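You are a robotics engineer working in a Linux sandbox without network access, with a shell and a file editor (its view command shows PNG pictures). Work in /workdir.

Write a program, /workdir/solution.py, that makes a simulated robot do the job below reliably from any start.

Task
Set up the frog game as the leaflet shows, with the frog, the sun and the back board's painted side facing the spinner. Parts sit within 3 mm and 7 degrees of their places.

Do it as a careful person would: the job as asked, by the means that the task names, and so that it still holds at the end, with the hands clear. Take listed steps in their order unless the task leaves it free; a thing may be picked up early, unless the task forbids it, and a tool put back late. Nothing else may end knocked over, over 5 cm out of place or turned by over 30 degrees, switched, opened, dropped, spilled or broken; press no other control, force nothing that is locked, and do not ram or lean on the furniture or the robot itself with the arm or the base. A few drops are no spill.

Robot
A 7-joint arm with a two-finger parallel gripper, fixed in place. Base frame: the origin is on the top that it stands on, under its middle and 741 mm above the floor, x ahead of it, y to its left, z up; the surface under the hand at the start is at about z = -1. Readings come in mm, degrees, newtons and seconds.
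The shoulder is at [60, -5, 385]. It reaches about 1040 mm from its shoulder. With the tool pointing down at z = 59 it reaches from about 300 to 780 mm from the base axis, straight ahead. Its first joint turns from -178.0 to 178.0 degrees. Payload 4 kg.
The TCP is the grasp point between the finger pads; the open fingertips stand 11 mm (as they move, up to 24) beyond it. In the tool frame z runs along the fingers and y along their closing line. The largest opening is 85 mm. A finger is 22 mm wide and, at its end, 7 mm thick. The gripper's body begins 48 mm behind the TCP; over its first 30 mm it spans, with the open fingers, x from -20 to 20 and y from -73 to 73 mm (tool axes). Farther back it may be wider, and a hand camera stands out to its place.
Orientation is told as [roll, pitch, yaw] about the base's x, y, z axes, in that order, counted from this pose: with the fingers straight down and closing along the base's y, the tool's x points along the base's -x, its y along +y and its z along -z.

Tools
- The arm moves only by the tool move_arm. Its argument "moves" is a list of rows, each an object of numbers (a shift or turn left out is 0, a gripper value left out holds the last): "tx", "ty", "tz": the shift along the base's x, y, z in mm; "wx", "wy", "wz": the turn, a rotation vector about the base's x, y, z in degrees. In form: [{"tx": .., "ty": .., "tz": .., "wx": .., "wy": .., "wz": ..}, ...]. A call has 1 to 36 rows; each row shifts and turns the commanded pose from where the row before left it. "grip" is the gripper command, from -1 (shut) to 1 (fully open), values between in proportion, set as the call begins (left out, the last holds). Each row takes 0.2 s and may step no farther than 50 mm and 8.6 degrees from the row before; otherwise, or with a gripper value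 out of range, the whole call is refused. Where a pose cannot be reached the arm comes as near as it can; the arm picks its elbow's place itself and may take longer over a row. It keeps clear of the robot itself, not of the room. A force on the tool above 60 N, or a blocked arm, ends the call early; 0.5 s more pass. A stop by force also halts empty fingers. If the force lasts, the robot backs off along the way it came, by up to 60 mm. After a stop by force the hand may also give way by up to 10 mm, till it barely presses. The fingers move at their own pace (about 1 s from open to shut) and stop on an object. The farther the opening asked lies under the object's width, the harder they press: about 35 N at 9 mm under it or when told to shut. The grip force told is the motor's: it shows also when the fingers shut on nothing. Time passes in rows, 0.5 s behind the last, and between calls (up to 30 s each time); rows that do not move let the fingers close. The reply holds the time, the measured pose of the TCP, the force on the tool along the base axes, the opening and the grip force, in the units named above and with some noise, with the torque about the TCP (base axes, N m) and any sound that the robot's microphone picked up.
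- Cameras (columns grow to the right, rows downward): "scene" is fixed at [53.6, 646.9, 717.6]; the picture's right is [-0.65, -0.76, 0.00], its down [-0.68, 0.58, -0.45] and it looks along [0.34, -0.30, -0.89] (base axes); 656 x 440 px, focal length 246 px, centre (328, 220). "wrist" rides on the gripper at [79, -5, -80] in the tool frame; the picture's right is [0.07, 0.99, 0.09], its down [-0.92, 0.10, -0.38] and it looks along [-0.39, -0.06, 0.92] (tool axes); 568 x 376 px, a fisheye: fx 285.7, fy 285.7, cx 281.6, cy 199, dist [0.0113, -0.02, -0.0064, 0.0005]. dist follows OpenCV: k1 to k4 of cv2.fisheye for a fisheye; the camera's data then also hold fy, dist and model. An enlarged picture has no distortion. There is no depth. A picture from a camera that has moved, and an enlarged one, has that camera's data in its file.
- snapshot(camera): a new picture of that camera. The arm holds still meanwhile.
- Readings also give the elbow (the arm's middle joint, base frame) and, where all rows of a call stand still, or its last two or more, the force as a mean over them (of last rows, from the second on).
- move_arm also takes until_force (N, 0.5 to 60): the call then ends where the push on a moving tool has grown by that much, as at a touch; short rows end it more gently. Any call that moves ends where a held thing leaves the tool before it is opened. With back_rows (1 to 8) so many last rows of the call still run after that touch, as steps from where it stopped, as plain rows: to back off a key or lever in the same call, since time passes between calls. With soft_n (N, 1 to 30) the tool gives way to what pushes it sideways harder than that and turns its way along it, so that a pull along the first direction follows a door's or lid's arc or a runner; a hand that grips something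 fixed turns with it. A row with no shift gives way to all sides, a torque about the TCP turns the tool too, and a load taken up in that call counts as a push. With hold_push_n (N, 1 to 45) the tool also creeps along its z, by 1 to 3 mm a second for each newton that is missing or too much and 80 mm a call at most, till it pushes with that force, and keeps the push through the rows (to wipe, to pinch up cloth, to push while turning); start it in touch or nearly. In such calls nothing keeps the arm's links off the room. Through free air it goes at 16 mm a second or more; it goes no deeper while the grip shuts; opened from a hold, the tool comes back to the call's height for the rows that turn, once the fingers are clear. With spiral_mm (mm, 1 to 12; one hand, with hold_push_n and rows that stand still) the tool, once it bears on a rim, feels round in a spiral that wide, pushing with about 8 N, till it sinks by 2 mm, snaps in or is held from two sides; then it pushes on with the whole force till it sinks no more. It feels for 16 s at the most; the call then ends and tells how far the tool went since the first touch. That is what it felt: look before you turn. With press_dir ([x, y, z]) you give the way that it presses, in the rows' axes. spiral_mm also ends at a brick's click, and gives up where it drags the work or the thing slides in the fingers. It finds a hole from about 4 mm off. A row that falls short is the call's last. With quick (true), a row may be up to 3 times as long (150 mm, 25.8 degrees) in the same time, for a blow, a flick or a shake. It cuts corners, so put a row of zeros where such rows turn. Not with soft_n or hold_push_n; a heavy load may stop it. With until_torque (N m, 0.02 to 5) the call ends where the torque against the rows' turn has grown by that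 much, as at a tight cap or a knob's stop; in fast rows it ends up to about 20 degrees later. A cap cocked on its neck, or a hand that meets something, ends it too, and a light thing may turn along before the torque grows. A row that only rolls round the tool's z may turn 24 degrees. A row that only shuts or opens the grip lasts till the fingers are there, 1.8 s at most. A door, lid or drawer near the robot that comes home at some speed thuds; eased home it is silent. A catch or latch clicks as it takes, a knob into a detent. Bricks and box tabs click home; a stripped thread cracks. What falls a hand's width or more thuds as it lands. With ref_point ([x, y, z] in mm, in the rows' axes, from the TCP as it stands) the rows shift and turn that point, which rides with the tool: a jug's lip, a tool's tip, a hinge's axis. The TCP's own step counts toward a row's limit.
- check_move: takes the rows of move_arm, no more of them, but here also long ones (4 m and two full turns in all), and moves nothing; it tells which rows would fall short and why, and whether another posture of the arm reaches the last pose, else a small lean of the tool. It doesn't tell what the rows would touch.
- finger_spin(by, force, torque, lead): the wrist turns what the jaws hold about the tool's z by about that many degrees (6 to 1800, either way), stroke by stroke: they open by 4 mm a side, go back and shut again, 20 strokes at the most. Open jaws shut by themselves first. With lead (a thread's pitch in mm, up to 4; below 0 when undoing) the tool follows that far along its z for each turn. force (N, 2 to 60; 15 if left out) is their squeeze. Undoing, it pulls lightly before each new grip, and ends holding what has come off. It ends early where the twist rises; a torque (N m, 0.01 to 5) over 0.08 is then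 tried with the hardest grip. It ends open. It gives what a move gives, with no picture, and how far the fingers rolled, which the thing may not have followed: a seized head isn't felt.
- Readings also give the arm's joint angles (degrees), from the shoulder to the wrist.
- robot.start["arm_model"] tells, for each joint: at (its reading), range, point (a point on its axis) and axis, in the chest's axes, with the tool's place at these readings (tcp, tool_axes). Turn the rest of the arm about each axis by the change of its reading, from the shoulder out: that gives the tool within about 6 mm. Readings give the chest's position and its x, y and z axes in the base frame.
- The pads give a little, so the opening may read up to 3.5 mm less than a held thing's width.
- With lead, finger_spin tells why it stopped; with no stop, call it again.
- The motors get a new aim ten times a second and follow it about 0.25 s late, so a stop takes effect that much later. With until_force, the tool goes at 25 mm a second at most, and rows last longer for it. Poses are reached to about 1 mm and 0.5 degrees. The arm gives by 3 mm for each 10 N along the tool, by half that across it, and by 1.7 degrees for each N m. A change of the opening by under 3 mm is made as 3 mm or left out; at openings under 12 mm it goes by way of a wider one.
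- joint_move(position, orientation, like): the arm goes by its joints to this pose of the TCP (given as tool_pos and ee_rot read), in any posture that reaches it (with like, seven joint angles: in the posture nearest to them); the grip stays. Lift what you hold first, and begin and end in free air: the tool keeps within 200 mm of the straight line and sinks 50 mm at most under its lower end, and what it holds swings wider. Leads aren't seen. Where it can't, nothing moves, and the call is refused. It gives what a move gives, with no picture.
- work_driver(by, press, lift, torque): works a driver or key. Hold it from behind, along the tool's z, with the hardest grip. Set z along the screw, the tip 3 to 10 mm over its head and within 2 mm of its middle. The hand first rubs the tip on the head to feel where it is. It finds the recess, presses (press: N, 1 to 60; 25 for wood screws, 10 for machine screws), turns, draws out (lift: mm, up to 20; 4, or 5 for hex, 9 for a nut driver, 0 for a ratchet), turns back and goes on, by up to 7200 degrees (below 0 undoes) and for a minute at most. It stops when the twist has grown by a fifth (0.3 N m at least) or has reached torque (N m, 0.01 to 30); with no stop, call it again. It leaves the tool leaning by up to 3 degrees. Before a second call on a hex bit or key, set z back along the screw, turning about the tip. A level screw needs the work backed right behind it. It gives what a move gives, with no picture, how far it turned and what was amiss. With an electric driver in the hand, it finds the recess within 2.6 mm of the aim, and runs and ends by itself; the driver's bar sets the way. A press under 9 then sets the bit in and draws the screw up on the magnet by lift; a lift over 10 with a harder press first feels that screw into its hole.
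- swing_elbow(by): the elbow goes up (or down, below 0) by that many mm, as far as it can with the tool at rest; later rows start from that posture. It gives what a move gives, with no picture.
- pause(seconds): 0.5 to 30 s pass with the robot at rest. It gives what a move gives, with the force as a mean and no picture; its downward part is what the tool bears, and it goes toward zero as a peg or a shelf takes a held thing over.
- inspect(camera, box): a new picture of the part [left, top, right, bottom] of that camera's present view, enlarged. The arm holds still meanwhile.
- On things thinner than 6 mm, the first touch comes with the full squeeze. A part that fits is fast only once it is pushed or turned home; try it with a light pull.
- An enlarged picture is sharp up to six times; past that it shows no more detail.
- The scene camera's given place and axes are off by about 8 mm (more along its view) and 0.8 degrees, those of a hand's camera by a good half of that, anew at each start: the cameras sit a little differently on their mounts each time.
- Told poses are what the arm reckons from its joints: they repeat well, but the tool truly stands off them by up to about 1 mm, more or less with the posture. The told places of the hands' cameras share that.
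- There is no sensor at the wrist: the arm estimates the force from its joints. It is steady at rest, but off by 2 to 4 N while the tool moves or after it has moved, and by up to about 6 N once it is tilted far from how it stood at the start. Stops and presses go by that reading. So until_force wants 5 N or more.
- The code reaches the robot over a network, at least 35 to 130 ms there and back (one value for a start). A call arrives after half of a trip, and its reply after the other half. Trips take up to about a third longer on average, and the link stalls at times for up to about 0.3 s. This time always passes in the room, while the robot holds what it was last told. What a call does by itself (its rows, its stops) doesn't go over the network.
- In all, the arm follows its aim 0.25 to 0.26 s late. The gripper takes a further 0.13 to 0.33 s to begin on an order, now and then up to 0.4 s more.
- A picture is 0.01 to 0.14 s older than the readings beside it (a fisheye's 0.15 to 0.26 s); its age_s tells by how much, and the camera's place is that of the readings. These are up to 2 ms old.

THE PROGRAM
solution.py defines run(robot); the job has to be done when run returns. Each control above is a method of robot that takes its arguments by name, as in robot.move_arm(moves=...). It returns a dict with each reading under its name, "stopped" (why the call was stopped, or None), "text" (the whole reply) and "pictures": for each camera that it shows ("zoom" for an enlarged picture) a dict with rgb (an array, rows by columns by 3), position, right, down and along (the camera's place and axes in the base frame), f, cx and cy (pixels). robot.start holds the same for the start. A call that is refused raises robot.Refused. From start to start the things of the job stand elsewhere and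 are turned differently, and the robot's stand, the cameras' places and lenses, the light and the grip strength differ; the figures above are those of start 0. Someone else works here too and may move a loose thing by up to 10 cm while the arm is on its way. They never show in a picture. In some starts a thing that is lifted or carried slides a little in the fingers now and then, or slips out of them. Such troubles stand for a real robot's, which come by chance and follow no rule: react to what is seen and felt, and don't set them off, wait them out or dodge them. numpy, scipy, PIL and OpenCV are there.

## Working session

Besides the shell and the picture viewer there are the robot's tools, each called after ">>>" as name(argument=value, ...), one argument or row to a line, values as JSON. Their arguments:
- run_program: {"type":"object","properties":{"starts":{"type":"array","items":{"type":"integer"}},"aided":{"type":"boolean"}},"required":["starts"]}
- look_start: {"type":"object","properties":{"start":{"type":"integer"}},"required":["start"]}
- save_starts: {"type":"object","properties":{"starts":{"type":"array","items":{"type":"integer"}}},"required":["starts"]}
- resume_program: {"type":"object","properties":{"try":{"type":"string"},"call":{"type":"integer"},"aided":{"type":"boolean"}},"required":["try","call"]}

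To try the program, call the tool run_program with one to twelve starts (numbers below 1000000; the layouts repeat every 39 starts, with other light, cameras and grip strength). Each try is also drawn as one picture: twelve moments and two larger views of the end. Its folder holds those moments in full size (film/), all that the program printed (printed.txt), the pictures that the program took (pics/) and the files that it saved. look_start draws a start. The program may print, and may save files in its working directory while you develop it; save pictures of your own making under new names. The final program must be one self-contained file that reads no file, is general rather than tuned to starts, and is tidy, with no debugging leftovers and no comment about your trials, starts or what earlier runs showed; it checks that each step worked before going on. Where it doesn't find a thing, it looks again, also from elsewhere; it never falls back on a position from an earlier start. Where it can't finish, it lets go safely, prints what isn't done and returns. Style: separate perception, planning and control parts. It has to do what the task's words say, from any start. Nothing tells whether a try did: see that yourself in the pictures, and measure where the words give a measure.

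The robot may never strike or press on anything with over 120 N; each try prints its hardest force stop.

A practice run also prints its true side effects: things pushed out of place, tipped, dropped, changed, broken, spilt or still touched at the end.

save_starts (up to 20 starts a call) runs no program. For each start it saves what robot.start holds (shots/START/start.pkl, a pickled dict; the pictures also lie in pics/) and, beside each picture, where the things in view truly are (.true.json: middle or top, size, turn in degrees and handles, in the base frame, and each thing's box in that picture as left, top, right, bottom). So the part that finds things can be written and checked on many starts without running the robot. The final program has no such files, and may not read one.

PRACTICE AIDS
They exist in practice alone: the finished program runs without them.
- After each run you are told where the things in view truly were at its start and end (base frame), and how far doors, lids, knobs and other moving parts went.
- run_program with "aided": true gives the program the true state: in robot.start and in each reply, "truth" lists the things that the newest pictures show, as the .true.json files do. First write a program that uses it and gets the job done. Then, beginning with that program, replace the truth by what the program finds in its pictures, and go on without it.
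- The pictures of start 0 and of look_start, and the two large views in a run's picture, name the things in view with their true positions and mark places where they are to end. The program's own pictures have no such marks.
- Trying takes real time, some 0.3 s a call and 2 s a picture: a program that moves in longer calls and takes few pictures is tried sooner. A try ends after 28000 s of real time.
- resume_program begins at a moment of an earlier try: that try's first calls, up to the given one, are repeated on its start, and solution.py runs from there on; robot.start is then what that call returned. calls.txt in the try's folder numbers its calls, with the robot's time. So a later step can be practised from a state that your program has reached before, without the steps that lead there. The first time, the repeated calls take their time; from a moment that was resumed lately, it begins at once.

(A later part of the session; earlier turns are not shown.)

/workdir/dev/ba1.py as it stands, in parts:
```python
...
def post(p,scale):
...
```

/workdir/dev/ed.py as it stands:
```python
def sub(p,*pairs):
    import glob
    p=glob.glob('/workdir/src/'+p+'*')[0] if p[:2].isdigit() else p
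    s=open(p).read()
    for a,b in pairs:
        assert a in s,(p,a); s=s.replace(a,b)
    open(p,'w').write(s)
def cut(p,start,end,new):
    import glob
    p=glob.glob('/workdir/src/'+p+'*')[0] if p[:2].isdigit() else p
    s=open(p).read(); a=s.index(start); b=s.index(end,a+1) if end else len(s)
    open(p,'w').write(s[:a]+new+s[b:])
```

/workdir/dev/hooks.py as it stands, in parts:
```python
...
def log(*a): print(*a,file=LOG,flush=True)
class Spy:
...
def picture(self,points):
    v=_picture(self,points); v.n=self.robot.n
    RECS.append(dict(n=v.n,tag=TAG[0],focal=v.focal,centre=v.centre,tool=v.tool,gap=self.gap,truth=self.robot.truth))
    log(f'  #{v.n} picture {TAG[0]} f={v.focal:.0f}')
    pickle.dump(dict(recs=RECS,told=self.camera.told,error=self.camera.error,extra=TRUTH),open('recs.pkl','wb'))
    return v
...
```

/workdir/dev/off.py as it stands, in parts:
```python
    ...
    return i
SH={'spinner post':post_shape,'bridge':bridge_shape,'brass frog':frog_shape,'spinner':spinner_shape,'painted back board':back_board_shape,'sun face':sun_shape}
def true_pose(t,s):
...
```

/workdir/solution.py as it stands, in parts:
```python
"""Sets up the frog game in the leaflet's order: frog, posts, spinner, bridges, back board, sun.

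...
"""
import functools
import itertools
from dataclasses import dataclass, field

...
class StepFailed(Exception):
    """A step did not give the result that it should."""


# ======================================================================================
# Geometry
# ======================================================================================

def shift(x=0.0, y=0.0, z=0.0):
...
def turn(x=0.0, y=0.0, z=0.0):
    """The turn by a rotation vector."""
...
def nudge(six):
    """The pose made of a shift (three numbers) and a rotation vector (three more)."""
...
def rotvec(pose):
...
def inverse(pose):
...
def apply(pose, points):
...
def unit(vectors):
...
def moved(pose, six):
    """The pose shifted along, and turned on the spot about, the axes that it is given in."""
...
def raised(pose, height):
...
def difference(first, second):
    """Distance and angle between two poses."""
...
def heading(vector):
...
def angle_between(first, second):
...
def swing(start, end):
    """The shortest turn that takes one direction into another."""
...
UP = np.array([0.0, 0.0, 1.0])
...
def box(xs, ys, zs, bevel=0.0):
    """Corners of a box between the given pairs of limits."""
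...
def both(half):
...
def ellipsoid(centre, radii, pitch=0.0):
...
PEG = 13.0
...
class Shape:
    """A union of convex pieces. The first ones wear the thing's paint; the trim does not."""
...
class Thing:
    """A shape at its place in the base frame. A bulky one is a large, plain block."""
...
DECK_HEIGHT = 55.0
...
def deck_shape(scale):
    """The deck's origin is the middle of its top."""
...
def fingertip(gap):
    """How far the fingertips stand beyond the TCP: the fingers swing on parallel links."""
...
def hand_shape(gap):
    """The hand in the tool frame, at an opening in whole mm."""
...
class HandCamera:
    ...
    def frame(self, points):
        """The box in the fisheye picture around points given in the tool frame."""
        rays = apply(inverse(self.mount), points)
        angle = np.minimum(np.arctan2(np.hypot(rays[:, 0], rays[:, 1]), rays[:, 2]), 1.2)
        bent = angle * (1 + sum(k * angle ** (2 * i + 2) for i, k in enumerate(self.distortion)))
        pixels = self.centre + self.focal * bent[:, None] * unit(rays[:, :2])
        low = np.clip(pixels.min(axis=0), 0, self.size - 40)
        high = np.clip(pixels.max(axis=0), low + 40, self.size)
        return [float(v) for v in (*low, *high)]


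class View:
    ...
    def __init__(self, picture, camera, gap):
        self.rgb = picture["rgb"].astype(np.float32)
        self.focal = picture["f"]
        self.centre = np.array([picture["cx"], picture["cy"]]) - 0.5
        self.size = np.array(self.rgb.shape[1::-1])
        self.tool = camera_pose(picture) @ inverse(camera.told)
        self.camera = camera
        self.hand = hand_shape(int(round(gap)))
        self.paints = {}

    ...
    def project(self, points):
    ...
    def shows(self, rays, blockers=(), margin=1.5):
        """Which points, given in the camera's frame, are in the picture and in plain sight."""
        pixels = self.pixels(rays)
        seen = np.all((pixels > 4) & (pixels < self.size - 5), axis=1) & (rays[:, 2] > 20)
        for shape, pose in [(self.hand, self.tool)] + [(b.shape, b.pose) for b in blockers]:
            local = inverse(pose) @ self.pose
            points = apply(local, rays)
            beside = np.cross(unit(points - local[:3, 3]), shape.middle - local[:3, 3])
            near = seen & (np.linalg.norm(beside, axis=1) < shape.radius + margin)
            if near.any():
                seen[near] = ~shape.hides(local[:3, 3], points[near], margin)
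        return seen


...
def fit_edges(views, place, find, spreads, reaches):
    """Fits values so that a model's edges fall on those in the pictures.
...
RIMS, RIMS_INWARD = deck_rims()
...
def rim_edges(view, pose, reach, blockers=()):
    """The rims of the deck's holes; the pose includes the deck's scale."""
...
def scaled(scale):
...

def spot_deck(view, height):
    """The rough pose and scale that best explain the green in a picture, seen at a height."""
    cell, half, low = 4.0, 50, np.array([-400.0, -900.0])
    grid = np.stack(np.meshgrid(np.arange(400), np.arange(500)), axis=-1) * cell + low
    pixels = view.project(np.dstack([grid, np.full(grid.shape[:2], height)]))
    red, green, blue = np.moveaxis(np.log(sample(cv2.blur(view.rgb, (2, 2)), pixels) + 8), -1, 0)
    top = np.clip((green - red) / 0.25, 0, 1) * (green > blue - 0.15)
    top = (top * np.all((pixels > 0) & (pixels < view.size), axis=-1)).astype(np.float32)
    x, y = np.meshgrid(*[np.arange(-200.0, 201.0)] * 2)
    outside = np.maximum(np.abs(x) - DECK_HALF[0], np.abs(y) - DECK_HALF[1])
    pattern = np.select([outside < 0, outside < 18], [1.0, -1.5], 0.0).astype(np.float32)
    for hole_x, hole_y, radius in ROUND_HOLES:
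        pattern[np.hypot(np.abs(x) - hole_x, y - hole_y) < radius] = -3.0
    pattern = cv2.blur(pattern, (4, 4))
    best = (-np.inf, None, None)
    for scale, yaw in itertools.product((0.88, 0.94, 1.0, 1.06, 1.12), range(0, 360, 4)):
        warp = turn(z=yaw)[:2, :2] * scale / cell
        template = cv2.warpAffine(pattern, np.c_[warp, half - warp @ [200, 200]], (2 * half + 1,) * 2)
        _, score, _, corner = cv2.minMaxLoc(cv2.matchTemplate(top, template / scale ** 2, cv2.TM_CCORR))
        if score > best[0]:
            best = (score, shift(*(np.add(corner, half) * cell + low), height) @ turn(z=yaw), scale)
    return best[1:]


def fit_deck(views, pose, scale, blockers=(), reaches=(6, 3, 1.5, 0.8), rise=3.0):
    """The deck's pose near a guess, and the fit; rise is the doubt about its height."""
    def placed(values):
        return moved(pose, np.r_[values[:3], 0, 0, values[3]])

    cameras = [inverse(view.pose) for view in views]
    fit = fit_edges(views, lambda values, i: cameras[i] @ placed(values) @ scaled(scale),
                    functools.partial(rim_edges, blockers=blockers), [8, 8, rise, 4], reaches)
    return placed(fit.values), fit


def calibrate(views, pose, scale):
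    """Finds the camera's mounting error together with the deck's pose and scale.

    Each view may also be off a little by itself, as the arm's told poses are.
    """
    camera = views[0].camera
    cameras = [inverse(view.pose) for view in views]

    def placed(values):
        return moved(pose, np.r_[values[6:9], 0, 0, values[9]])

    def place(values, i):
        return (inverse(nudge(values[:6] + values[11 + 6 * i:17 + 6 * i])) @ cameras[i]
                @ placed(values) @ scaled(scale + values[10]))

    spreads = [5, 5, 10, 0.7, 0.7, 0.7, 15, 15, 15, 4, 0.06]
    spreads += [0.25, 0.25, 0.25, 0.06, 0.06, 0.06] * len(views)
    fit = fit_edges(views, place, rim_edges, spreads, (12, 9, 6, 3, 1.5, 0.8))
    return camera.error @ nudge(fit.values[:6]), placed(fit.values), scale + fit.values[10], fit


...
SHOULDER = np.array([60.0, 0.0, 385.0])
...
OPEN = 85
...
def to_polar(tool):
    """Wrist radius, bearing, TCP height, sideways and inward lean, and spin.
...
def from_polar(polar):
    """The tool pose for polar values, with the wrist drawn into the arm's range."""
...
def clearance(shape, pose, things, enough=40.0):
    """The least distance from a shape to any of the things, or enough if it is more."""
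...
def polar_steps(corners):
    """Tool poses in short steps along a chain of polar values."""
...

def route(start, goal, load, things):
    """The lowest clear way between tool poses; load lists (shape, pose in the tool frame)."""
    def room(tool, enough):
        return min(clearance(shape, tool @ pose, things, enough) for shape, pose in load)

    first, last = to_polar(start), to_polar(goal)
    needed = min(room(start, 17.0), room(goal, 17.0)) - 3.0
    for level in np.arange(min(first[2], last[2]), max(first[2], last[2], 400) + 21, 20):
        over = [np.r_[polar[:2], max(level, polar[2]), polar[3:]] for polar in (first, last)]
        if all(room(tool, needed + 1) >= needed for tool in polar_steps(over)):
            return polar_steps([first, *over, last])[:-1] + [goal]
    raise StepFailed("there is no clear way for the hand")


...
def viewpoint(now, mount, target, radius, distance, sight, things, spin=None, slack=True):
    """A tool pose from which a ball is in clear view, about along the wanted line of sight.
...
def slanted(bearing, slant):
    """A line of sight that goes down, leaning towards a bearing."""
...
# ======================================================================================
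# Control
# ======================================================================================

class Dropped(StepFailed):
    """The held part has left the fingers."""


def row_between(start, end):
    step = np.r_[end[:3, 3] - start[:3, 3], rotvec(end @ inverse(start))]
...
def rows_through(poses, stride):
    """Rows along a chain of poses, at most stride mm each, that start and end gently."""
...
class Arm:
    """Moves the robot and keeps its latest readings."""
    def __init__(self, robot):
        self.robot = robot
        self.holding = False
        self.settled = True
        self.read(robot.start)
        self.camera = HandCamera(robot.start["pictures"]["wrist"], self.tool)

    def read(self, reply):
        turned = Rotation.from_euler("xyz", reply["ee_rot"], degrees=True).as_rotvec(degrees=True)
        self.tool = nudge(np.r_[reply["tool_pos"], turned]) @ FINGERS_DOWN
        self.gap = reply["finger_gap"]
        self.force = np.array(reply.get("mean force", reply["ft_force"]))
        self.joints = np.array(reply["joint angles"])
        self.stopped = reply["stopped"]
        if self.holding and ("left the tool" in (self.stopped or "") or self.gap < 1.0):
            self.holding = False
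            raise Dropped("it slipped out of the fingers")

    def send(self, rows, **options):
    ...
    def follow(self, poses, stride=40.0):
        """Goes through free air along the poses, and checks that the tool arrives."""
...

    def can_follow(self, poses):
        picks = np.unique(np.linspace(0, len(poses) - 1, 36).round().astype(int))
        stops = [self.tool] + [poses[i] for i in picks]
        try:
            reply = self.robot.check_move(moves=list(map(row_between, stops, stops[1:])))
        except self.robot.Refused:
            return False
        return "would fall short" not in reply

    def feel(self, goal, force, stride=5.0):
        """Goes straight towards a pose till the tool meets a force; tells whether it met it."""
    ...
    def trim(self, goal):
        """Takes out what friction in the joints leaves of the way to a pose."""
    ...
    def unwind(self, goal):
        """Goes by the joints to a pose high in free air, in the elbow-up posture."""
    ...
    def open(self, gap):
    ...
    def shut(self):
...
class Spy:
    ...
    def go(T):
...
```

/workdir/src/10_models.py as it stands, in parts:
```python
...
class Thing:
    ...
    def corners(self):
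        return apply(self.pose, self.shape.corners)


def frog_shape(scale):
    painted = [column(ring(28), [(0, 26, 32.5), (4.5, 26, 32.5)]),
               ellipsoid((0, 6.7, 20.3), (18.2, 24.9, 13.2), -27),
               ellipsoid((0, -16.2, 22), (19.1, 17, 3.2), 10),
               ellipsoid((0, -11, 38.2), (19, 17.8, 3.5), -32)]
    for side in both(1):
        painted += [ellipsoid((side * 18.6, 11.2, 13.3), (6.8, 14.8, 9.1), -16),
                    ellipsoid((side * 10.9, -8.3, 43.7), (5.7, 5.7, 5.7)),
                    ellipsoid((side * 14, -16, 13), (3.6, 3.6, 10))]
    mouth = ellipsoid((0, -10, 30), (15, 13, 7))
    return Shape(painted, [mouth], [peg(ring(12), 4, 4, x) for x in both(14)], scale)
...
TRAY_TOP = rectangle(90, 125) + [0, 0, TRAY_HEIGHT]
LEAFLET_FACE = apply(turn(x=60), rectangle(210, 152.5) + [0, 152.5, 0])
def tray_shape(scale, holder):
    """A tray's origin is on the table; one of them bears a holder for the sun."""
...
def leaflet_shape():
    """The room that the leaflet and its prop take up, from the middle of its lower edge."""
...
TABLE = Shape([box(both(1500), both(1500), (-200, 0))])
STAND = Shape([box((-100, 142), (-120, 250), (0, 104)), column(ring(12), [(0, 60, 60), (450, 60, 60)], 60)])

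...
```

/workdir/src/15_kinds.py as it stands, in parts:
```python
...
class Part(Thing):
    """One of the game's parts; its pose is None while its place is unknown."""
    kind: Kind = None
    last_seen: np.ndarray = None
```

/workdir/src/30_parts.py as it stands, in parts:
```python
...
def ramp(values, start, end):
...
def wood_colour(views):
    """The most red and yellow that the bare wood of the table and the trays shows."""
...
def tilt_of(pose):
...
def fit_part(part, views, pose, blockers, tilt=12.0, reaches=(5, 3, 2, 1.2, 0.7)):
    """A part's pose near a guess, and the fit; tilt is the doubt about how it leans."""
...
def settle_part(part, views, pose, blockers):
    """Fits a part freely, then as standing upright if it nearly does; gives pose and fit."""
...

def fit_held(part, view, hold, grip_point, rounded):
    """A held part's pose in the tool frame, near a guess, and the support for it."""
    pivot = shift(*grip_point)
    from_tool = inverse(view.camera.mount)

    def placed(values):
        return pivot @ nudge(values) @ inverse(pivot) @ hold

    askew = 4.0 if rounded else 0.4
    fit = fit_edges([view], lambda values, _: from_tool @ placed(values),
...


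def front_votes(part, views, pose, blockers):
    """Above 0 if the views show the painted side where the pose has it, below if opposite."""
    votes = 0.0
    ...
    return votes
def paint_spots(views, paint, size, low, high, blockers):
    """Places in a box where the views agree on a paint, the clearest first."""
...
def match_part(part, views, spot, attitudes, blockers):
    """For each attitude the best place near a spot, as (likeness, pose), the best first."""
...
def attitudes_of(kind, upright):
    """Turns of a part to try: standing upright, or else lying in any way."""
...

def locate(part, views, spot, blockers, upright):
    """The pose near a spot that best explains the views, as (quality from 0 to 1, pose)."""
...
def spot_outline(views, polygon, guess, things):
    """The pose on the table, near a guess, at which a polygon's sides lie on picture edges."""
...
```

```bash
cd /workdir && cat > src/45_grasp.py <<'E'
def fresh_viewpoint(now, mount, part, views, things):
    """The viewpoint that adds most to what the views show of a part."""
    target, radius = part.middle, part.shape.radius
    earlier = [target - view.pose[:3, 3] for view in views]
    probes = target + 0.7 * (part.corners[::len(part.corners) // 24] - target)
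    others = [thing for thing in things if thing is not part]
    options = []
    for side in range(0, 360, 45):
        sight = slanted(heading(part.pose[:3, 0]) + side + 15, 33)
        tool = viewpoint(now, mount, target, 0.6 * radius, max(215, 2.3 * radius), sight, things)
        eye = (tool @ mount)[:3, 3]
        hidden = np.any([thing.hides(eye, probes) for thing in others], axis=0).mean()
        apart = min([50] + [angle_between(target - eye, other) for other in earlier])
        facing = abs(unit(target - eye) @ part.pose[:3, 1]) * (part.kind.marks is not None)
        distance, angle = difference(now, tool)
        options.append((apart / 40 + min(facing, 0.45) - 3 * hidden - distance / 1500 - angle / 400, tool))
    return [tool for _, tool in sorted(options, key=lambda option: -option[0])]


def cruising_height(start, goal, things):
    """A height above all loose things that could be pushed into the way between two points."""
    way = np.linspace(start, goal, 12)[:, :2]
    return 12 + max([goal[2]] + [thing.corners[:, 2].max() for thing in things
                                 if np.hypot(*(way - thing.middle[:2]).T).min() < thing.shape.radius + 100])


# ======================================================================================
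# Planning: grasps
# ======================================================================================

STANDOFF = 48.0


@dataclass(eq=False)
class Grasp:
    """A way to hold a part: its pose and the grip's point, both in the tool frame."""
    hold: np.ndarray
    point: np.ndarray
    width: float
    grip: Grip
    cost: float

    def tool(self, pose):
        return pose @ inverse(self.hold)


@dataclass
class Transfer:
    """A plan to take a part with a grasp and bring it to a goal pose."""
    cost: float
    grasp: Grasp
    opening: int
    goal: np.ndarray


@functools.lru_cache(maxsize=None)
def grasps_of(part):
    grasps, scale = [], part.shape.scale
    for grip in part.kind.grips:
        axis, width = np.array(grip.axis, float), grip.width * scale
        for lean, side, (rank, depth) in itertools.product(np.arange(-180, 180, 7.5), both(1),
                                                           enumerate(grip.depths)):
            ahead = turn(*axis * lean)[:3, :3] @ unit(axis * axis[2] - UP)
            point = UP * (fingertip(width) - depth * scale)
            tool = shift(*np.multiply(grip.point, scale))
            tool[:3, :3] = np.column_stack([np.cross(side * axis, ahead), side * axis, ahead])
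            grasps.append(Grasp(shift(*point) @ inverse(tool), point, width, grip, grip.cost + 0.5 * rank))
    return grasps


def lean_cost(tool):
    lean = np.degrees(np.arccos(np.clip(-tool[2, 2], -1, 1)))
    return (lean / 28) ** 2 + lean / 60 if lean < 80 else np.inf


def access(part, pose, grasp, things):
    """The cost of closing on, or letting go of, a part at a pose, and the opening to do it with."""
    tool = grasp.tool(pose)
    cost = max(map(strain, (tool, tool @ shift(z=-STANDOFF), raised(tool, 22))))
    if cost < np.inf and clearance(hand_shape(round(grasp.width)), tool, things, 1.0) >= 0.9:
        loose = [thing for thing in things if not thing.bulky]
        for spare, penalty in ((13, 0.0), (7, 1.0)):
            opening = min(OPEN, round(grasp.width + spare))
            hand, way = hand_shape(opening), [tool @ shift(z=-back) for back in np.linspace(0, STANDOFF, 4)]
            if all(clearance(hand, stop, [Thing(part.shape, pose)] + things, 1.5) >= 1.2 for stop in way):
                room = min(clearance(hand, stop, loose, 6.0) for stop in way)
                if room > 3 or spare < 10:
                    return cost + penalty + (6 - room) / 3, opening
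    return np.inf, OPEN


def transfers(part, start, goals, things, failed=()):
    """Plans to bring a part from a pose to any of the goals, the best first."""
    queue = []
    for grasp in grasps_of(part):
        cost = grasp.cost + lean_cost(grasp.tool(start))
        if cost < np.inf:
            cost += sum(1.5 for other in failed if difference(other.hold, grasp.hold)[1] < 12)
            queue += [Transfer(cost + lean_cost(grasp.tool(goal)), grasp, None, goal) for goal in goals]
    pick = functools.lru_cache(maxsize=None)(lambda grasp: access(part, start, grasp, things))
    queue = [(plan.cost, index, plan) for index, plan in enumerate(queue) if plan.cost < np.inf]
    heapq.heapify(queue)
    while queue:
        _, index, plan = heapq.heappop(queue)
        if plan.opening is not None:
            yield plan
            continue
        cost, plan.opening = pick(plan.grasp)
        if cost < np.inf:
            spins = [to_polar(plan.grasp.tool(pose))[5] for pose in (start, plan.goal)]
            plan.cost += cost + access(part, plan.goal, plan.grasp, things)[0] + np.ptp(spins) / 400
            if plan.cost < np.inf:
                heapq.heappush(queue, (plan.cost, index, plan))


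E
cat > src/50_scene.py <<'E'
# ======================================================================================
# What is known of the table
# ======================================================================================

class Scene:
    """The things on the table, as last seen."""

    def __init__(self):
        self.scale = 1.0
        self.table = Thing(TABLE, np.eye(4), True)
        self.stand = Thing(STAND, np.eye(4), True)
        self.deck = Thing(deck_shape(1.0), None, True)
        self.leaflet = Thing(leaflet_shape(), None, True)
        self.unseen = Thing(UNSEEN, None, True)
        self.trays = {}
        self.parts = []
        self.filled = {}

    def furnish(self, deck_pose, scale):
        """Sets the deck's place and the game's size, and so the table's height."""
        self.scale = scale
        self.deck = Thing(deck_shape(scale), deck_pose, True)
        self.table.pose = self.stand.pose = shift(z=self.ground[2, 3])
        self.trays = {side: Thing(tray_shape(scale, side > 0), None, True) for side in both(1)}
        self.parts = [Part(seat.kind.make(scale), kind=seat.kind) for seat in SEATS]

    @property
    def ground(self):
        """The deck's frame, lowered to the table."""
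        return raised(self.deck.pose, -DECK_HEIGHT * self.scale)

    def things(self, without=None):
        listed = [self.table, self.stand, self.deck, self.leaflet, self.unseen,
                  *self.trays.values(), *self.parts]
        return [thing for thing in listed if thing.pose is not None and thing is not without]

    def loose_things(self):
        return [thing for thing in [self.deck, *self.parts] if thing.pose is not None]

    def blockers(self, without=None):
        """The things that can hide a part."""
        return [thing for thing in [self.deck, self.leaflet, *self.parts]
                if thing.pose is not None and thing is not without]

    def move_deck(self, pose):
        change = pose @ inverse(self.deck.pose)
        for thing in [self.deck, *self.filled.values()]:
            thing.pose = change @ thing.pose

    def seat_poses(self, seat):
        pose = self.deck.pose @ shift(*np.multiply(seat.place, self.scale))
        return [pose @ same for same in seat.kind.symmetries]

    def miss(self, part, seat):
        """How far a part is from a seat, in mm and degrees. The spinner may spin as it likes."""
        distance, angle = min((difference(part.pose, pose) for pose in self.seat_poses(seat)),
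                              key=lambda miss: miss[1])
        if seat.kind is SPINNER:
            angle = 90 - abs(90 - angle_between(part.pose[:3, 0], self.deck.pose[:3, 0]))
        return distance, angle

    def sits(self, part, seat):
        distance, angle = self.miss(part, seat)
        return distance < 2.4 and angle < 5.5


E
cat > src/65_scout.py <<'E'
# ======================================================================================
# Control: looking around
# ======================================================================================

# Views of the deck that tell the camera's mounting: spin, bearing and slant of sight, distance.
CALIBRATION_VIEWS = [(-130, 0, 0, 400), (-65, 90, 25, 250), (0, 0, 20, 420),
                     (0, 180, 28, 260), (65, -90, 25, 380), (130, 0, 0, 240)]
SURE, LIKELY = 0.72, 0.62


def ball(centre, radius):
    return ellipsoid(centre, (radius,) * 3)


class Scout:
    """Takes the hand camera to where it sees things, and keeps the scene up to date."""

    def __init__(self, arm, scene):
        self.arm, self.scene = arm, scene

    def look_from(self, tools, points):
        """A picture of the points from the first of the tool poses that the arm can get to."""
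        arm, things = self.arm, self.scene.things()
        for tool in tools:
            way = route(arm.tool, tool, arm.load(), things)
            if arm.can_follow(way):
                arm.follow(way)
                if abs(arm.joints[2]) > 25 and not arm.held and clearance(*arm.hand(), things, 70) >= 70:
                    arm.unwind(tool)
                return arm.picture(points)
        raise StepFailed("the arm cannot get to a place to look from")

    def look_at(self, target, radius, distance, sight, **options):
        tools = (viewpoint(self.arm.tool, self.arm.camera.mount, target, radius, distance * farther,
                           unit(sight - steeper * UP), self.scene.things(), **options)
                 for farther, steeper in ((1.0, 0), (1.0, 1), (1.25, 4)))
        return self.look_from(tools, ball(target, radius))

    def explore(self):
        """Finds the deck, the camera's mounting, the leaflet, the trays and the parts."""
        arm, scene = self.arm, self.scene
        arm.open(OPEN)
        arm.send(rows_through([arm.tool, raised(arm.tool, max(1.0, 420 - arm.tool[2, 3]))], 40))
        for bearing in (25, -10, 60, 25, -60, 110):
            arm.unwind(from_polar([500, bearing, 480, 0, 0, 0]))
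            if self.measure_deck(arm.picture(ball(arm.tool[:3, 3] * [0.9, 0.9, 0], 400))):
                break
        else:
            raise StepFailed("the deck is nowhere to be seen")
        self.find_leaflet()
        sweeps = {side: self.sweep(apply(scene.ground, [side * 265, -15, 30])) for side in (1, -1)}
        arm.camera.wood = wood_colour(sweeps[1] + sweeps[-1])
        for side, views in sweeps.items():
            guess = scene.ground @ shift(side * 260 * scene.scale)
            self.take_stock(views, guess[:3, 3])
            scene.trays[side].pose = spot_outline(views, TRAY_TOP * scene.scale, guess, scene.blockers())

    def measure_deck(self, overview):
        """Looks at the deck from all round, if an overview shows it; tells whether that worked."""
        scene, camera = self.scene, self.arm.camera
        sighting = sight_deck(overview, self.arm.tool[:3, 3] * [1, 1, 0] + UP * 50, 600)
        if sighting is None:
            return False
        scene.unseen.pose = sighting.pose
        middle = sighting.pose[:3, 3]
        sightings = []
        for spin, side, slant, distance in CALIBRATION_VIEWS:
            view = self.look_at(middle, 150, distance, slanted(heading(middle - SHOULDER) + side, slant),
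                                spin=spin, slack=False)
            sightings.append(sight_deck(view, middle, 320))
        sightings = [sighting for sighting in sightings if sighting]
        if len(sightings) < len(CALIBRATION_VIEWS) - 1:
            return False
        error, pose, scale, fit = calibrate(sightings)
        if fit.support > 0.92:
            camera.error = error
            scene.furnish(pose, scale)
        return fit.support > 0.92

    def find_leaflet(self):
        scene = self.scene
        views = [self.look_at(apply(scene.ground, [25, 200, 120]), 330, 480,
                              slanted(heading(scene.ground[:3, 1]) + side, 35), spin=0) for side in (20, -20)]
        scene.leaflet.pose = spot_outline(views, LEAFLET_FACE, scene.ground @ shift(25, 150), [scene.deck])
        scene.unseen.pose = None

    def find_deck(self):
        """Brings the deck's pose up to date, from where the hand is if that will do."""
        arm, scene = self.arm, self.scene
        for side in (None, 0, 120, 240):
            guess = scene.deck.pose
            if side is None:
                view = arm.picture(apply(guess, RIMS * scene.scale * 1.08))
            else:
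                view = self.look_at(guess[:3, 3], 270, 380, slanted(side, side / 16))
                guess = spot_deck(view, guess[:3, 3], 360, [scene.scale])[0]
            blockers = scene.blockers(scene.deck) + arm.carried()
            pose, fit = fit_deck([view], guess, scene.scale, blockers)
            if fit.support > 0.75 and fit.coverage > 0.25:
                scene.move_deck(pose)
                return
        raise StepFailed("the deck is no longer to be seen")

    def sweep(self, middle):
        """Three views of the area around a point."""
        outward = heading(middle - SHOULDER)
        return [self.look_at(middle, 185, 350, slanted(outward + side, slant), spin=0)
                for side, slant in ((70, 26), (0, 0), (-70, 26))]

    def take_stock(self, views, middle, wanted=None):
        """Forgets the parts that have left an area, and finds the unknown ones in it.

        Only the wanted part is sought lying as well as standing.
        """
        scene = self.scene
        for part in scene.parts:
            if part.pose is not None and part not in scene.filled.values():
                fit = fit_part(part, views, part.pose, scene.blockers(part), 1.0, (2, 1))[1]
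                if fit.coverage > 1.2 and fit.support < 0.45:
                    part.lose()
        floor = np.r_[middle[:2], scene.ground[2, 3]]
        for part, upright in [(part, True) for part in scene.parts] + [(wanted, False)]:
            if part is None or part.pose is not None:
                continue
            blockers = scene.blockers()
            spots = paint_spots(views, part.kind.paint, min(part.shape.radius, 60),
                                floor - [230, 230, -6], floor + [230, 230, 160], blockers)
            for spot in spots:
                quality, pose = locate(part, views, spot, blockers, upright)
                if quality > LIKELY and clearance(part.shape, pose, [b for b in blockers if not b.bulky]) > -2.5:
                    part.pose = pose
                    break

    def study(self, part, views=()):
        """Looks at a part from several sides to tell its exact pose; loses it if it is gone."""
        arm, scene, views = self.arm, self.scene, list(views)
        blockers = scene.blockers(part)
        while len(views) < 5:
            tools = fresh_viewpoint(arm.tool, arm.camera.mount, part, views, scene.things())
            views.append(self.look_from(tools, part.surroundings))
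            if len(views) < 2:
                continue
            quality, pose = relocate(part, views, blockers)
            if quality < 0.3 or (quality < 0.5 and len(views) > 2):
                break
            votes = front_votes(part, views, pose, blockers) if part.kind.marks else 1.0
            if quality > (SURE if len(views) < 4 else LIKELY) and abs(votes) > 0.35:
                part.pose = pose if votes > 0 else pose @ turn(z=180)
                return
        part.lose()

    def find(self, part, views=()):
        """Makes sure of a part's pose; looks near its last place, then all round, if it is gone."""
        scene = self.scene
        if part.pose is not None:
            self.study(part, views)
        if part.pose is not None:
            return
        self.find_deck()
        areas = [apply(scene.ground, [x, y, 30]) for x in (-400, -200, 0, 200, 400) for y in (-250, -60, 90)]
        areas = [area for area in areas if 170 < np.hypot(*(area - SHOULDER)[:2]) < 950]
        start = scene.deck.middle if part.last_seen is None else np.r_[part.last_seen[:2], areas[0][2]]
        for area in [start] + sorted(areas, key=lambda area: np.linalg.norm(area - start)):
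            self.take_stock(self.sweep(area), area, part)
            if part.pose is not None:
                self.study(part)
            if part.pose is not None:
                return
        raise PartLost(f"the {part.kind.name} is nowhere to be seen")


E
cat > src/70_job.py <<'E'
# ======================================================================================
# Control: handling the parts
# ======================================================================================

class Fitter:
    """Picks parts up and puts them in their seats."""

    def __init__(self, arm, scene, scout):
        self.arm, self.scene, self.scout = arm, scene, scout
        self.failed_grasps = []
        self.seen_hold = None

    def carry_way(self, start, part, grasp, goal):
        """The way from a tool pose to above a goal of the held part, clear of all loose things."""
        scene = self.scene
        floor = cruising_height((start @ grasp.hold)[:3, 3], goal[:3, 3], scene.loose_things(part))
        ends = [raised(tool, max(0.0, floor - apply(tool @ grasp.hold, part.shape.corners)[:, 2].min()))
                for tool in (start, grasp.tool(goal))]
        ends = [from_polar(to_polar(tool)) for tool in ends]
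        load = [(hand_shape(round(grasp.width)), np.eye(4)), (part.shape, grasp.hold)]
        return ends[:1] + route(*ends, load, scene.things(part))

    def choose(self, part, plans):
        """The first plan that the arm itself finds it can follow."""
        arm = self.arm
        for plan in itertools.islice(plans, 25):
            tool = plan.grasp.tool(part.pose)
            way = route(arm.tool, tool @ shift(z=-STANDOFF), [(hand_shape(plan.opening), np.eye(4))],
                        self.scene.things())
            if arm.can_follow(way, [tool], self.carry_way(tool, part, plan.grasp, plan.goal),
                              [plan.grasp.tool(plan.goal)]):
                return plan
        return None

    def pick(self, part, plan):
        """Takes a part and lifts it out of its socket."""
        arm, scene, grasp = self.arm, self.scene, plan.grasp
        tool = grasp.tool(part.pose)
        standoff = tool @ shift(z=-STANDOFF)
        arm.open(plan.opening)
        arm.follow(route(arm.tool, standoff, arm.load(), scene.things()))
        pose, fit = fit_part(part, [arm.picture(part.surroundings)], part.pose, scene.blockers(part), 1.0)
        if fit.coverage > 0.2 and (fit.support < 0.4 or difference(pose, part.pose)[0] > 5):
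            raise StepFailed("it has moved")
        self.failed_grasps.append(grasp)
        if arm.feel(tool, 10):
            if difference(arm.tool, tool)[0] > 3.5:
                arm.follow([standoff])
                raise StepFailed("the hand met something on its way in")
            arm.follow([arm.tool @ shift(z=fingertip(plan.opening) - fingertip(grasp.width) - 1)])
        else:
            arm.trim(tool)
        before = arm.tool
        arm.shut()
        if not -4.5 < arm.gap - grasp.width < 6:
            arm.open(plan.opening)
            arm.follow([standoff])
            raise StepFailed("the fingers did not close on it")
        arm.held, arm.grasp = part, squared(grasp, inverse(before) @ part.pose, scene.scale)
        part.lose()
        self.seen_hold = None
        self.check_hold()
        if arm.feel(raised(arm.tool, 20), 30):
            raise StepFailed("it does not come free")

    def check_hold(self):
        """Follows how the part sits in the fingers: by its change since it was last seen there."""
        arm = self.arm
        part, grasp = arm.held, arm.grasp
        view = arm.picture(apply(arm.tool @ grasp.hold, part.shape.corners) + box(both(7), both(7), both(7))[:, None])
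        seen, support = fit_held(part, view, grasp.hold if self.seen_hold is None else self.seen_hold,
                                 grasp.point, grasp.grip.rounded)
        if support > 0.45:
            if grasp.grip.rounded:
                grasp.hold = seen
            elif self.seen_hold is not None:
                grasp.hold = seen @ inverse(self.seen_hold) @ grasp.hold
            self.seen_hold = seen

    def carry(self, goal):
        arm = self.arm
        arm.follow(self.carry_way(arm.tool, arm.held, arm.grasp, goal), 30)

    def insert(self, place):
        """Carries the held part to a pose in the deck's frame and presses it home."""
        arm, scene = self.arm, self.scene
        for _ in range(5):
            expected = scene.deck.pose @ place
            self.carry(expected)
            self.scout.find_deck()
            goal = scene.deck.pose @ place
            if np.hypot(*(arm.grasp.tool(goal) - arm.tool)[:2, 3]) > 12:
                continue
            self.check_hold()
            home = arm.grasp.tool(goal)
            above = raised(home, PEG * scene.scale + 5)
            arm.follow([raised(home, arm.tool[2, 3] - home[2, 3]), above], 20)
            arm.trim(above)
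            arm.feel(raised(home, -2.5), 14, 3)
            if arm.tool[2, 3] - home[2, 3] < 2.5:
                return
            arm.follow([raised(arm.tool, 15)], 8)
        raise StepFailed("it does not go into its seat")

    def release(self):
        """Lets go of the part and draws back; gives a view of it."""
        arm, part = self.arm, self.arm.held
        pose = arm.tool @ arm.grasp.hold
        cost, opening = access(part, pose, arm.grasp, self.scene.things())
        arm.open(opening if cost < np.inf else arm.gap + 7)
        part.pose = pose
        arm.follow([arm.tool @ shift(z=-STANDOFF)], 15)
        return arm.picture(part.surroundings)

    def put_down(self):
        """Lowers the held part till it rests on something, and lets go."""
        arm = self.arm
        arm.feel(raised(arm.tool, self.scene.ground[2, 3] - arm.tool[2, 3]), 8)
        return self.release()

    def fit(self, part, seat):
        """Brings a part to its seat; gives a view of it there."""
        scene = self.scene
        plan = self.choose(part, transfers(part, part.pose, scene.seat_poses(seat), scene.things(part),
                                           self.failed_grasps))
        if plan is None:
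            raise PartLost("the hand cannot take it as it lies")
        self.pick(part, plan)
        self.insert(inverse(scene.deck.pose) @ plan.goal)
        return self.release()


# ======================================================================================
# The job
# ======================================================================================

class Job:
    """Fills the seats in the leaflet's order, each checked by sight before the next."""

    def __init__(self, robot):
        self.arm, self.scene = Arm(robot), Scene()
        self.scout = Scout(self.arm, self.scene)
        self.fitter = Fitter(self.arm, self.scene, self.scout)

    def part_for(self, seat):
        """The nearest free part of the seat's kind."""
        scene = self.scene
        free = [part for part in scene.parts if part.kind is seat.kind and part not in scene.filled.values()]
        return min(free, key=lambda part: np.inf if part.pose is None else scene.miss(part, seat)[0])

    def fill(self, seat):
        part, views = self.part_for(seat), []
        self.fitter.failed_grasps.clear()
        for _ in range(10):
            try:
                if self.arm.held:
                    views = [self.fitter.put_down()]
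                self.scout.find(part, views)
                if self.scene.sits(part, seat):
                    self.scene.filled[seat] = part
                    return
                views = [self.fitter.fit(part, seat)]
            except PartLost:
                raise
            except StepFailed as trouble:
                print(f"{seat.name}: {trouble}; trying again")
                views = []
        raise StepFailed(f"the {seat.name} does not come to sit in its place")

    def work(self):
        self.scout.explore()
        for seat in SEATS:
            self.fill(seat)

    def withdraw(self):
        """Lets go of anything held and takes the hand clear."""
        if self.arm.held:
            self.fitter.put_down()
        polar = to_polar(self.arm.tool)
        polar[2] = max(polar[2], 300)
        self.arm.send(rows_through([self.arm.tool, from_polar(polar)], 30))


def run(robot):
    job = Job(robot)
    for stage in (job.work, job.withdraw):
        try:
            stage()
        except (StepFailed, robot.Refused) as trouble:
            print(f"Stopped: {trouble}.")
    missing = [seat.name for seat in SEATS if seat not in job.scene.filled]
    print(f"Not done: {', '.join(missing)}." if missing else "The frog game is set up.")
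E
cd dev && python3 - <<'E'
from ed import *
sub('00',("import functools\n","import functools\nimport heapq\n"),("dataclass, field","dataclass, replace"),
('''the result that it should."""
''','''the result that it should."""


class PartLost(StepFailed):
    """A part cannot be found or taken, so trying again is of no use."""
'''))
sub('10',('''        return apply(self.pose, self.shape.corners)
''','''        return apply(self.pose, self.shape.corners)

    def hides(self, eye, points, margin=0.0):
        """Which points are out of the eye's sight behind this thing; what stands on it is not."""
        hidden = np.zeros(len(points), bool)
        beside = np.cross(unit(points - eye), self.middle - eye)
        near = np.linalg.norm(beside, axis=1) < self.shape.radius + margin
        if near.any():
            local = inverse(self.pose)
            hidden[near] = self.shape.hides(apply(local, eye), apply(local, points[near]),
                                            -1.5 if self.bulky else margin)
        return hidden
'''),
('''STAND = Shape''','''# Where the leaflet may stand, in the deck's frame, as long as it has not been seen.
UNSEEN = Shape([np.vstack([box((-300, 350), (90, 400), (-55, -54)), box((-300, 350), (225, 400), (200, 220))])])
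STAND = Shape'''))
sub('15',('''    last_seen: np.ndarray = None
''','''    last_seen: np.ndarray = None

    @property
    def surroundings(self):
        """Points that a close picture of the part should take in."""
        return self.corners + box(both(12), both(12), both(12))[:, None]

    def lose(self):
        self.last_seen, self.pose = self.middle, None
'''))
cut('20','        for shape, pose in [(self.hand','        return seen','''        eye, points = self.pose[:3, 3], apply(self.pose, rays)
        for thing in [self.hand, *blockers]:
            seen[seen] = ~thing.hides(eye, points[seen], margin)
''')
sub('20',("self.hand = hand_shape(int(round(gap)))","self.hand = Thing(hand_shape(round(gap)), self.tool)"),
("rays = apply(inverse(self.mount), points)","rays = apply(inverse(self.mount), points).reshape(-1, 3)"))
cut('20','def spot_deck','    red, green, blue','''def spot_deck(view, around, reach, scales):
    """The rough pose and scale that best explain the green in a picture, level with a point."""
    cell, half, low, height = 4.0, 50, around[:2] - reach, around[2]
    grid = np.dstack(np.meshgrid(*[np.arange(0, 2 * reach, cell)] * 2)) + low
    pixels = view.project(np.dstack([grid, np.full(grid.shape[:2], height)]))
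''')
sub('20',("itertools.product((0.88, 0.94, 1.0, 1.06, 1.12), range","itertools.product(scales, range"))
cut('20','def fit_deck',None,'''def fit_deck(views, pose, scale, blockers=(), spreads=(8, 8, 0.05, 0.001, 0.001, 4)):
    """The deck's pose near a guess, and the fit."""
    cameras = [inverse(view.pose) for view in views]
    fit = fit_edges(views, lambda values, i: cameras[i] @ moved(pose, values) @ scaled(scale),
                    functools.partial(rim_edges, blockers=blockers), spreads, (8, 5, 3, 1.5, 0.8))
    return moved(pose, fit.values), fit


@dataclass
class Sighting:
    """The deck's pose and scale as they seem in one view, and the rims seen in it."""
    view: View
    pose: np.ndarray
    scale: float
    rims: Edges


def sight_deck(view, around, reach):
    """The deck in a view from a camera that is not yet calibrated, or None."""
    pose, scale = spot_deck(view, around, reach, np.arange(0.82, 1.2, 0.06))
    seeming, fit = fit_deck([view], pose, scale, spreads=(10, 10, 20, 2, 2, 5))
    if fit.support < 0.6 or fit.coverage < 0.4:
        return None
    return Sighting(view, pose, scale, rim_edges(view, inverse(view.pose) @ seeming @ scaled(scale), 0.8))


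def calibrate(sightings):
    """Finds the camera's mounting error together with the deck's pose and scale.

    Each view may also be off a little by itself, as the arm's told poses are.
    """
    rims = {sighting.view: sighting.rims for sighting in sightings}
    cameras = [inverse(view.pose) for view in rims]
    pose, scale = sightings[0].pose, sightings[0].scale

    def placed(values):
        return moved(pose, np.r_[values[6:9], 0, 0, values[9]])

    def place(values, i):
        return (inverse(nudge(values[:6] + values[11 + 6 * i:17 + 6 * i])) @ cameras[i]
                @ placed(values) @ scaled(scale + values[10]))

    spreads = [10, 10, 20, 1.5, 1.5, 1.5, 30, 30, 30, 8, 0.2]
    spreads += [0.25, 0.25, 0.25, 0.06, 0.06, 0.06] * len(rims)
    fit = fit_edges(list(rims), place, lambda view, *_: rims[view], spreads, (40, 20, 10, 5, 2, 1, 0.8))
    return nudge(fit.values[:6]), placed(fit.values), scale + fit.values[10], fit


''')
cut('30','def locate','# =====','''def quality_of(fit):
    """From 0 to 1: how well a fit shows that the part is there."""
    return fit.support * ramp(fit.coverage, 0.3, 1.0)


def locate(part, views, spot, blockers, upright):
    """The pose near a spot that best explains the views, as (quality, pose)."""
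    found, tried = [(0.0, None)], []
    matches = match_part(part, views, spot, attitudes_of(part.kind, upright), blockers)
    for likeness, pose in matches:
        if likeness < max(0.25, matches[0][0] - 0.15) or len(tried) == (7 if upright else 14):
            break
        if all(difference(pose, other)[1] > 25 for other in tried):
            tried.append(pose)
            pose, fit = settle_part(part, views, pose, blockers)
            found.append((quality_of(fit) * ramp(likeness, 0.0, 0.4), pose))
    return max(found, key=lambda option: option[0])


def relocate(part, views, blockers):
    """A part near its last pose, as (quality, pose): as it was, else standing, else lying."""
    pose, fit = settle_part(part, views, part.pose, blockers)
    best = (quality_of(fit), pose)
    for upright, good_enough in ((True, 0.93), (False, 0.72)):
        if best[0] < good_enough:
            best = max(best, locate(part, views, part.middle, blockers, upright), key=lambda option: option[0])
    return best


''')
cut('40','    needed = min(room','    raise StepFailed("there is no clear','''    for level in np.arange(min(first[2], last[2]), max(first[2], last[2], 400) + 21, 15):
        over = [np.r_[polar[:2], max(level, polar[2]), polar[3:]] for polar in (first, last)]
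        if all(room(tool) >= margin for tool in polar_steps(over)):
            return polar_steps([first, *over, last])[:-1] + [goal]
''')
sub('40',("def route(start, goal, load, things):","def route(start, goal, load, things, margin=10.0):"),("def room(tool, enough):","def room(tool):"),("tool @ pose, things, enough)","tool @ pose, things, margin)"))
sub('45',('''def lean_cost''','''def squared(grasp, hold, scale):
    """The grasp that comes about when the pads close on a part that has a pose in the tool frame."""
    point = apply(hold, np.multiply(grasp.grip.point, scale))
    axis = hold[:3, :3] @ grasp.grip.axis
    centred = point * [1, 0, 1]
    return replace(grasp, point=centred,
                   hold=shift(*centred) @ swing(axis, axis * [0, 1, 0]) @ shift(*-point) @ hold)


def lean_cost'''))
sub('50',('''    def loose_things(self):
        return [thing for thing in [self.deck, *self.parts] if thing.pose is not None]
''','''    def loose_things(self, without=None):
        return [thing for thing in self.blockers(without) if thing is not self.leaflet]
'''))
sub('60',('''# Control
''','''# Control: the arm
'''),('''class Dropped(StepFailed):
    """The held part has left the fingers."""


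''',''),('''        self.holding = False
        self.settled = True''','''        self.held = self.grasp = None
        self.settled = True'''),
('''        if self.holding and ("left the tool" in (self.stopped or "") or self.gap < 1.0):
            self.holding = False
            raise Dropped("it slipped out of the fingers")
''','''        if self.held and ("left the tool" in (self.stopped or "") or self.gap < 1.0):
            self.held.last_seen = self.carried()[0].middle
            self.held = None
            raise StepFailed("it slipped out of the fingers")

    def hand(self):
        return hand_shape(round(self.gap)), self.tool

    def carried(self):
        """The held part as a thing at its present place, in a list that may be empty."""
        return [Thing(self.held.shape, self.tool @ self.grasp.hold)] if self.held else []

    def load(self):
        """The shapes that move with the tool, and their poses in its frame."""
        held = [(self.held.shape, self.grasp.hold)] if self.held else []
        return [(self.hand()[0], np.eye(4))] + held
'''),
('''    def can_follow(self, poses):
        picks = np.unique(np.linspace(0, len(poses) - 1, 36).round().astype(int))
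        stops = [self.tool] + [poses[i] for i in picks]
''','''    def can_follow(self, *legs):
        """Whether the arm can go along chains of poses, one after the other."""
        stops = [self.tool]
        for leg in legs:
            stops += leg[::-1 - len(leg) // 17][::-1]
'''),
("        self.holding = False\n        if abs(gap","        self.held = None\n        if abs(gap"),
('''        self.force = np.array(reply.get("mean force", reply["ft_force"]))\n''',''))
E
cat >> hooks.py <<'E'
KN={'spinner post':'post','brass frog':'frog','painted back board':'back board','sun face':'sun'}
def six(P): return np.r_[P[:3,3],rotvec(P)].round(1)
def near_truth(rb,part,P):
    c=apply(P,(part.shape.corners.min(0)+part.shape.corners.max(0))/2); T=[t for t in (rb.truth or []) if KN.get(t['name'],t['name'])==part.kind.name]
    s=f'{part.kind.name} c={c.round(1)} yaw={heading(P[:3,0]):.1f} tilt={tilt_of(P):.1f}'
    if T: t=min(T,key=lambda t:np.linalg.norm(c-t['centre'])); s+=f" | err {(c-t['centre']).round(1)} yaw {t['yaw']} tilt {t['tilt']}"
    return s
RB=[None]; TRUTH['calls']=[]
def wrapm(cls,name,post=None,tag=None):
    f=getattr(cls,name)
    def g(self,*a,**k):
        old=TAG[0]; TAG[0]=name+(' '+tag(self,*a) if tag else ''); log(f'> {TAG[0]} #{RB[0].n} t={RB[0].t}')
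        try: r=f(self,*a,**k)
        except StepFailed as e: log(f'! {name} failed #{RB[0].n}: {e}'); raise
        finally: TAG[0]=old
        if post: log('=',name,post(self,r,*a))
        return r
    setattr(cls,name,g)
def wrapf(name,post):
    f=globals()[name]
    def g(*a,**k):
        t=_time.process_time(); r=f(*a,**k); log('=',name,f'{_time.process_time()-t:.1f}s',post(r,*a)); return r
    globals()[name]=g
def dump(sc): return dict(scale=sc.scale,deck=sc.deck.pose,leaflet=sc.leaflet.pose,trays={k:t.pose for k,t in sc.trays.items()},parts=[p.pose for p in sc.parts],filled={s.name:sc.parts.index(p) for s,p in sc.filled.items()})
def keep(kind,**k): TRUTH['calls'].append(dict(kind=kind,n=RB[0].n,scene=dump(JOB[0].scene),**k)); TRUTH['wood']=JOB[0].arm.camera.wood; return ''
JOB=[None]; _ji=Job.__init__
def ji(s,r): _ji(s,r); JOB[0]=s
Job.__init__=ji
wrapf('calibrate',lambda r,*a:f'{six(r[0])} deck {six(r[1])} s={r[2]:.4f} sup={r[3].support:.3f} n={len(a[0])} '+str([(t['centre'],t['size'][0]/260) for t in RB[0].truth or [] if 'deck' in t['name']]))
wrapf('fit_deck',lambda r,*a:f'{r[1].values.round(1)} sup={r[1].support:.2f} cov={r[1].coverage:.2f}')
wrapf('relocate',lambda r,p,V,b:keep('relocate',part=JOB[0].scene.parts.index(p),views=[v.n for v in V],pose=r[1],q=r[0])+f'q={r[0]:.2f} '+near_truth(RB[0],p,r[1]))
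wrapf('locate',lambda r,p,V,spot,b,up:f'{p.kind.name} {spot.round()} up={up} q={r[0]:.2f}')
wrapf('front_votes',lambda r,*a:round(r,2))
wrapf('fit_held',lambda r,p,v,h,pt,rd:keep('held',part=JOB[0].scene.parts.index(p),views=[v.n],guess=h,point=pt,rounded=rd,pose=r[0])+f'{p.kind.name} {six(shift(*-pt)@r[0]@inverse(h)@shift(*pt))} sup={r[1]:.2f}')
wrapm(Scout,'measure_deck'); wrapm(Scout,'find_leaflet'); wrapm(Scout,'find_deck'); wrapm(Scout,'sweep')
wrapm(Scout,'take_stock',lambda s,r,V,m,*a:keep('stock',views=[v.n for v in V],middle=m)+str([p.kind.name for p in s.scene.parts if p.pose is None]))
wrapm(Scout,'study',tag=lambda s,p,*a:p.kind.name)
wrapm(Fitter,'choose',lambda s,r,p,*a:keep('choose',part=s.scene.parts.index(p))+(f'cost {r.cost:.1f} {r.grasp.grip.point} {r.grasp.grip.axis} gcost {r.grasp.cost} open {r.opening} pick {to_polar(r.grasp.tool(p.pose)).round()} put {to_polar(r.grasp.tool(r.goal)).round()}' if r else 'NONE'))
wrapm(Fitter,'pick',lambda s,r,*a:f'gap {s.arm.gap} width {s.arm.grasp.width:.1f}'); wrapm(Fitter,'check_hold')
wrapm(Fitter,'insert',lambda s,r,pl:six(inverse(s.scene.deck.pose@pl)@s.arm.tool@s.arm.grasp.hold)); wrapm(Fitter,'release'); wrapm(Fitter,'put_down')
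wrapm(Job,'fill',lambda s,r,seat:f'{seat.name} miss {np.round(s.scene.miss(s.scene.filled[seat],seat),1)}',tag=lambda s,seat:seat.name)
_run=run
def run(robot):
    import traceback
    RB[0]=Spy(robot)
    try: _run(RB[0])
    except Exception: log(traceback.format_exc()); print('CRASH',traceback.format_exc()[-300:])
    pickle.dump(dict(recs=RECS,told=JOB[0].arm.camera.told,error=JOB[0].arm.camera.error,extra=TRUTH),open('recs.pkl','wb'))
    log('END',RB[0].t,'cpu',_time.process_time())
E
sed -i "/^    pickle.dump(dict(recs=RECS,told=self.camera/d" hooks.py
cat > /workdir/build.sh <<'E'
#!/bin/sh
# ./build.sh -> logging build; ./build.sh clean -> final build
cd /workdir; if [ "$1" = clean ]; then cat src/*.py > solution.py; else cat src/*.py dev/hooks.py $1 > solution.py; fi; python3 -c "import solution" && wc -l solution.py; rm -rf log.txt __pycache__
E
chmod +x ../build.sh; ../build.sh
```

```text
1945 solution.py
```

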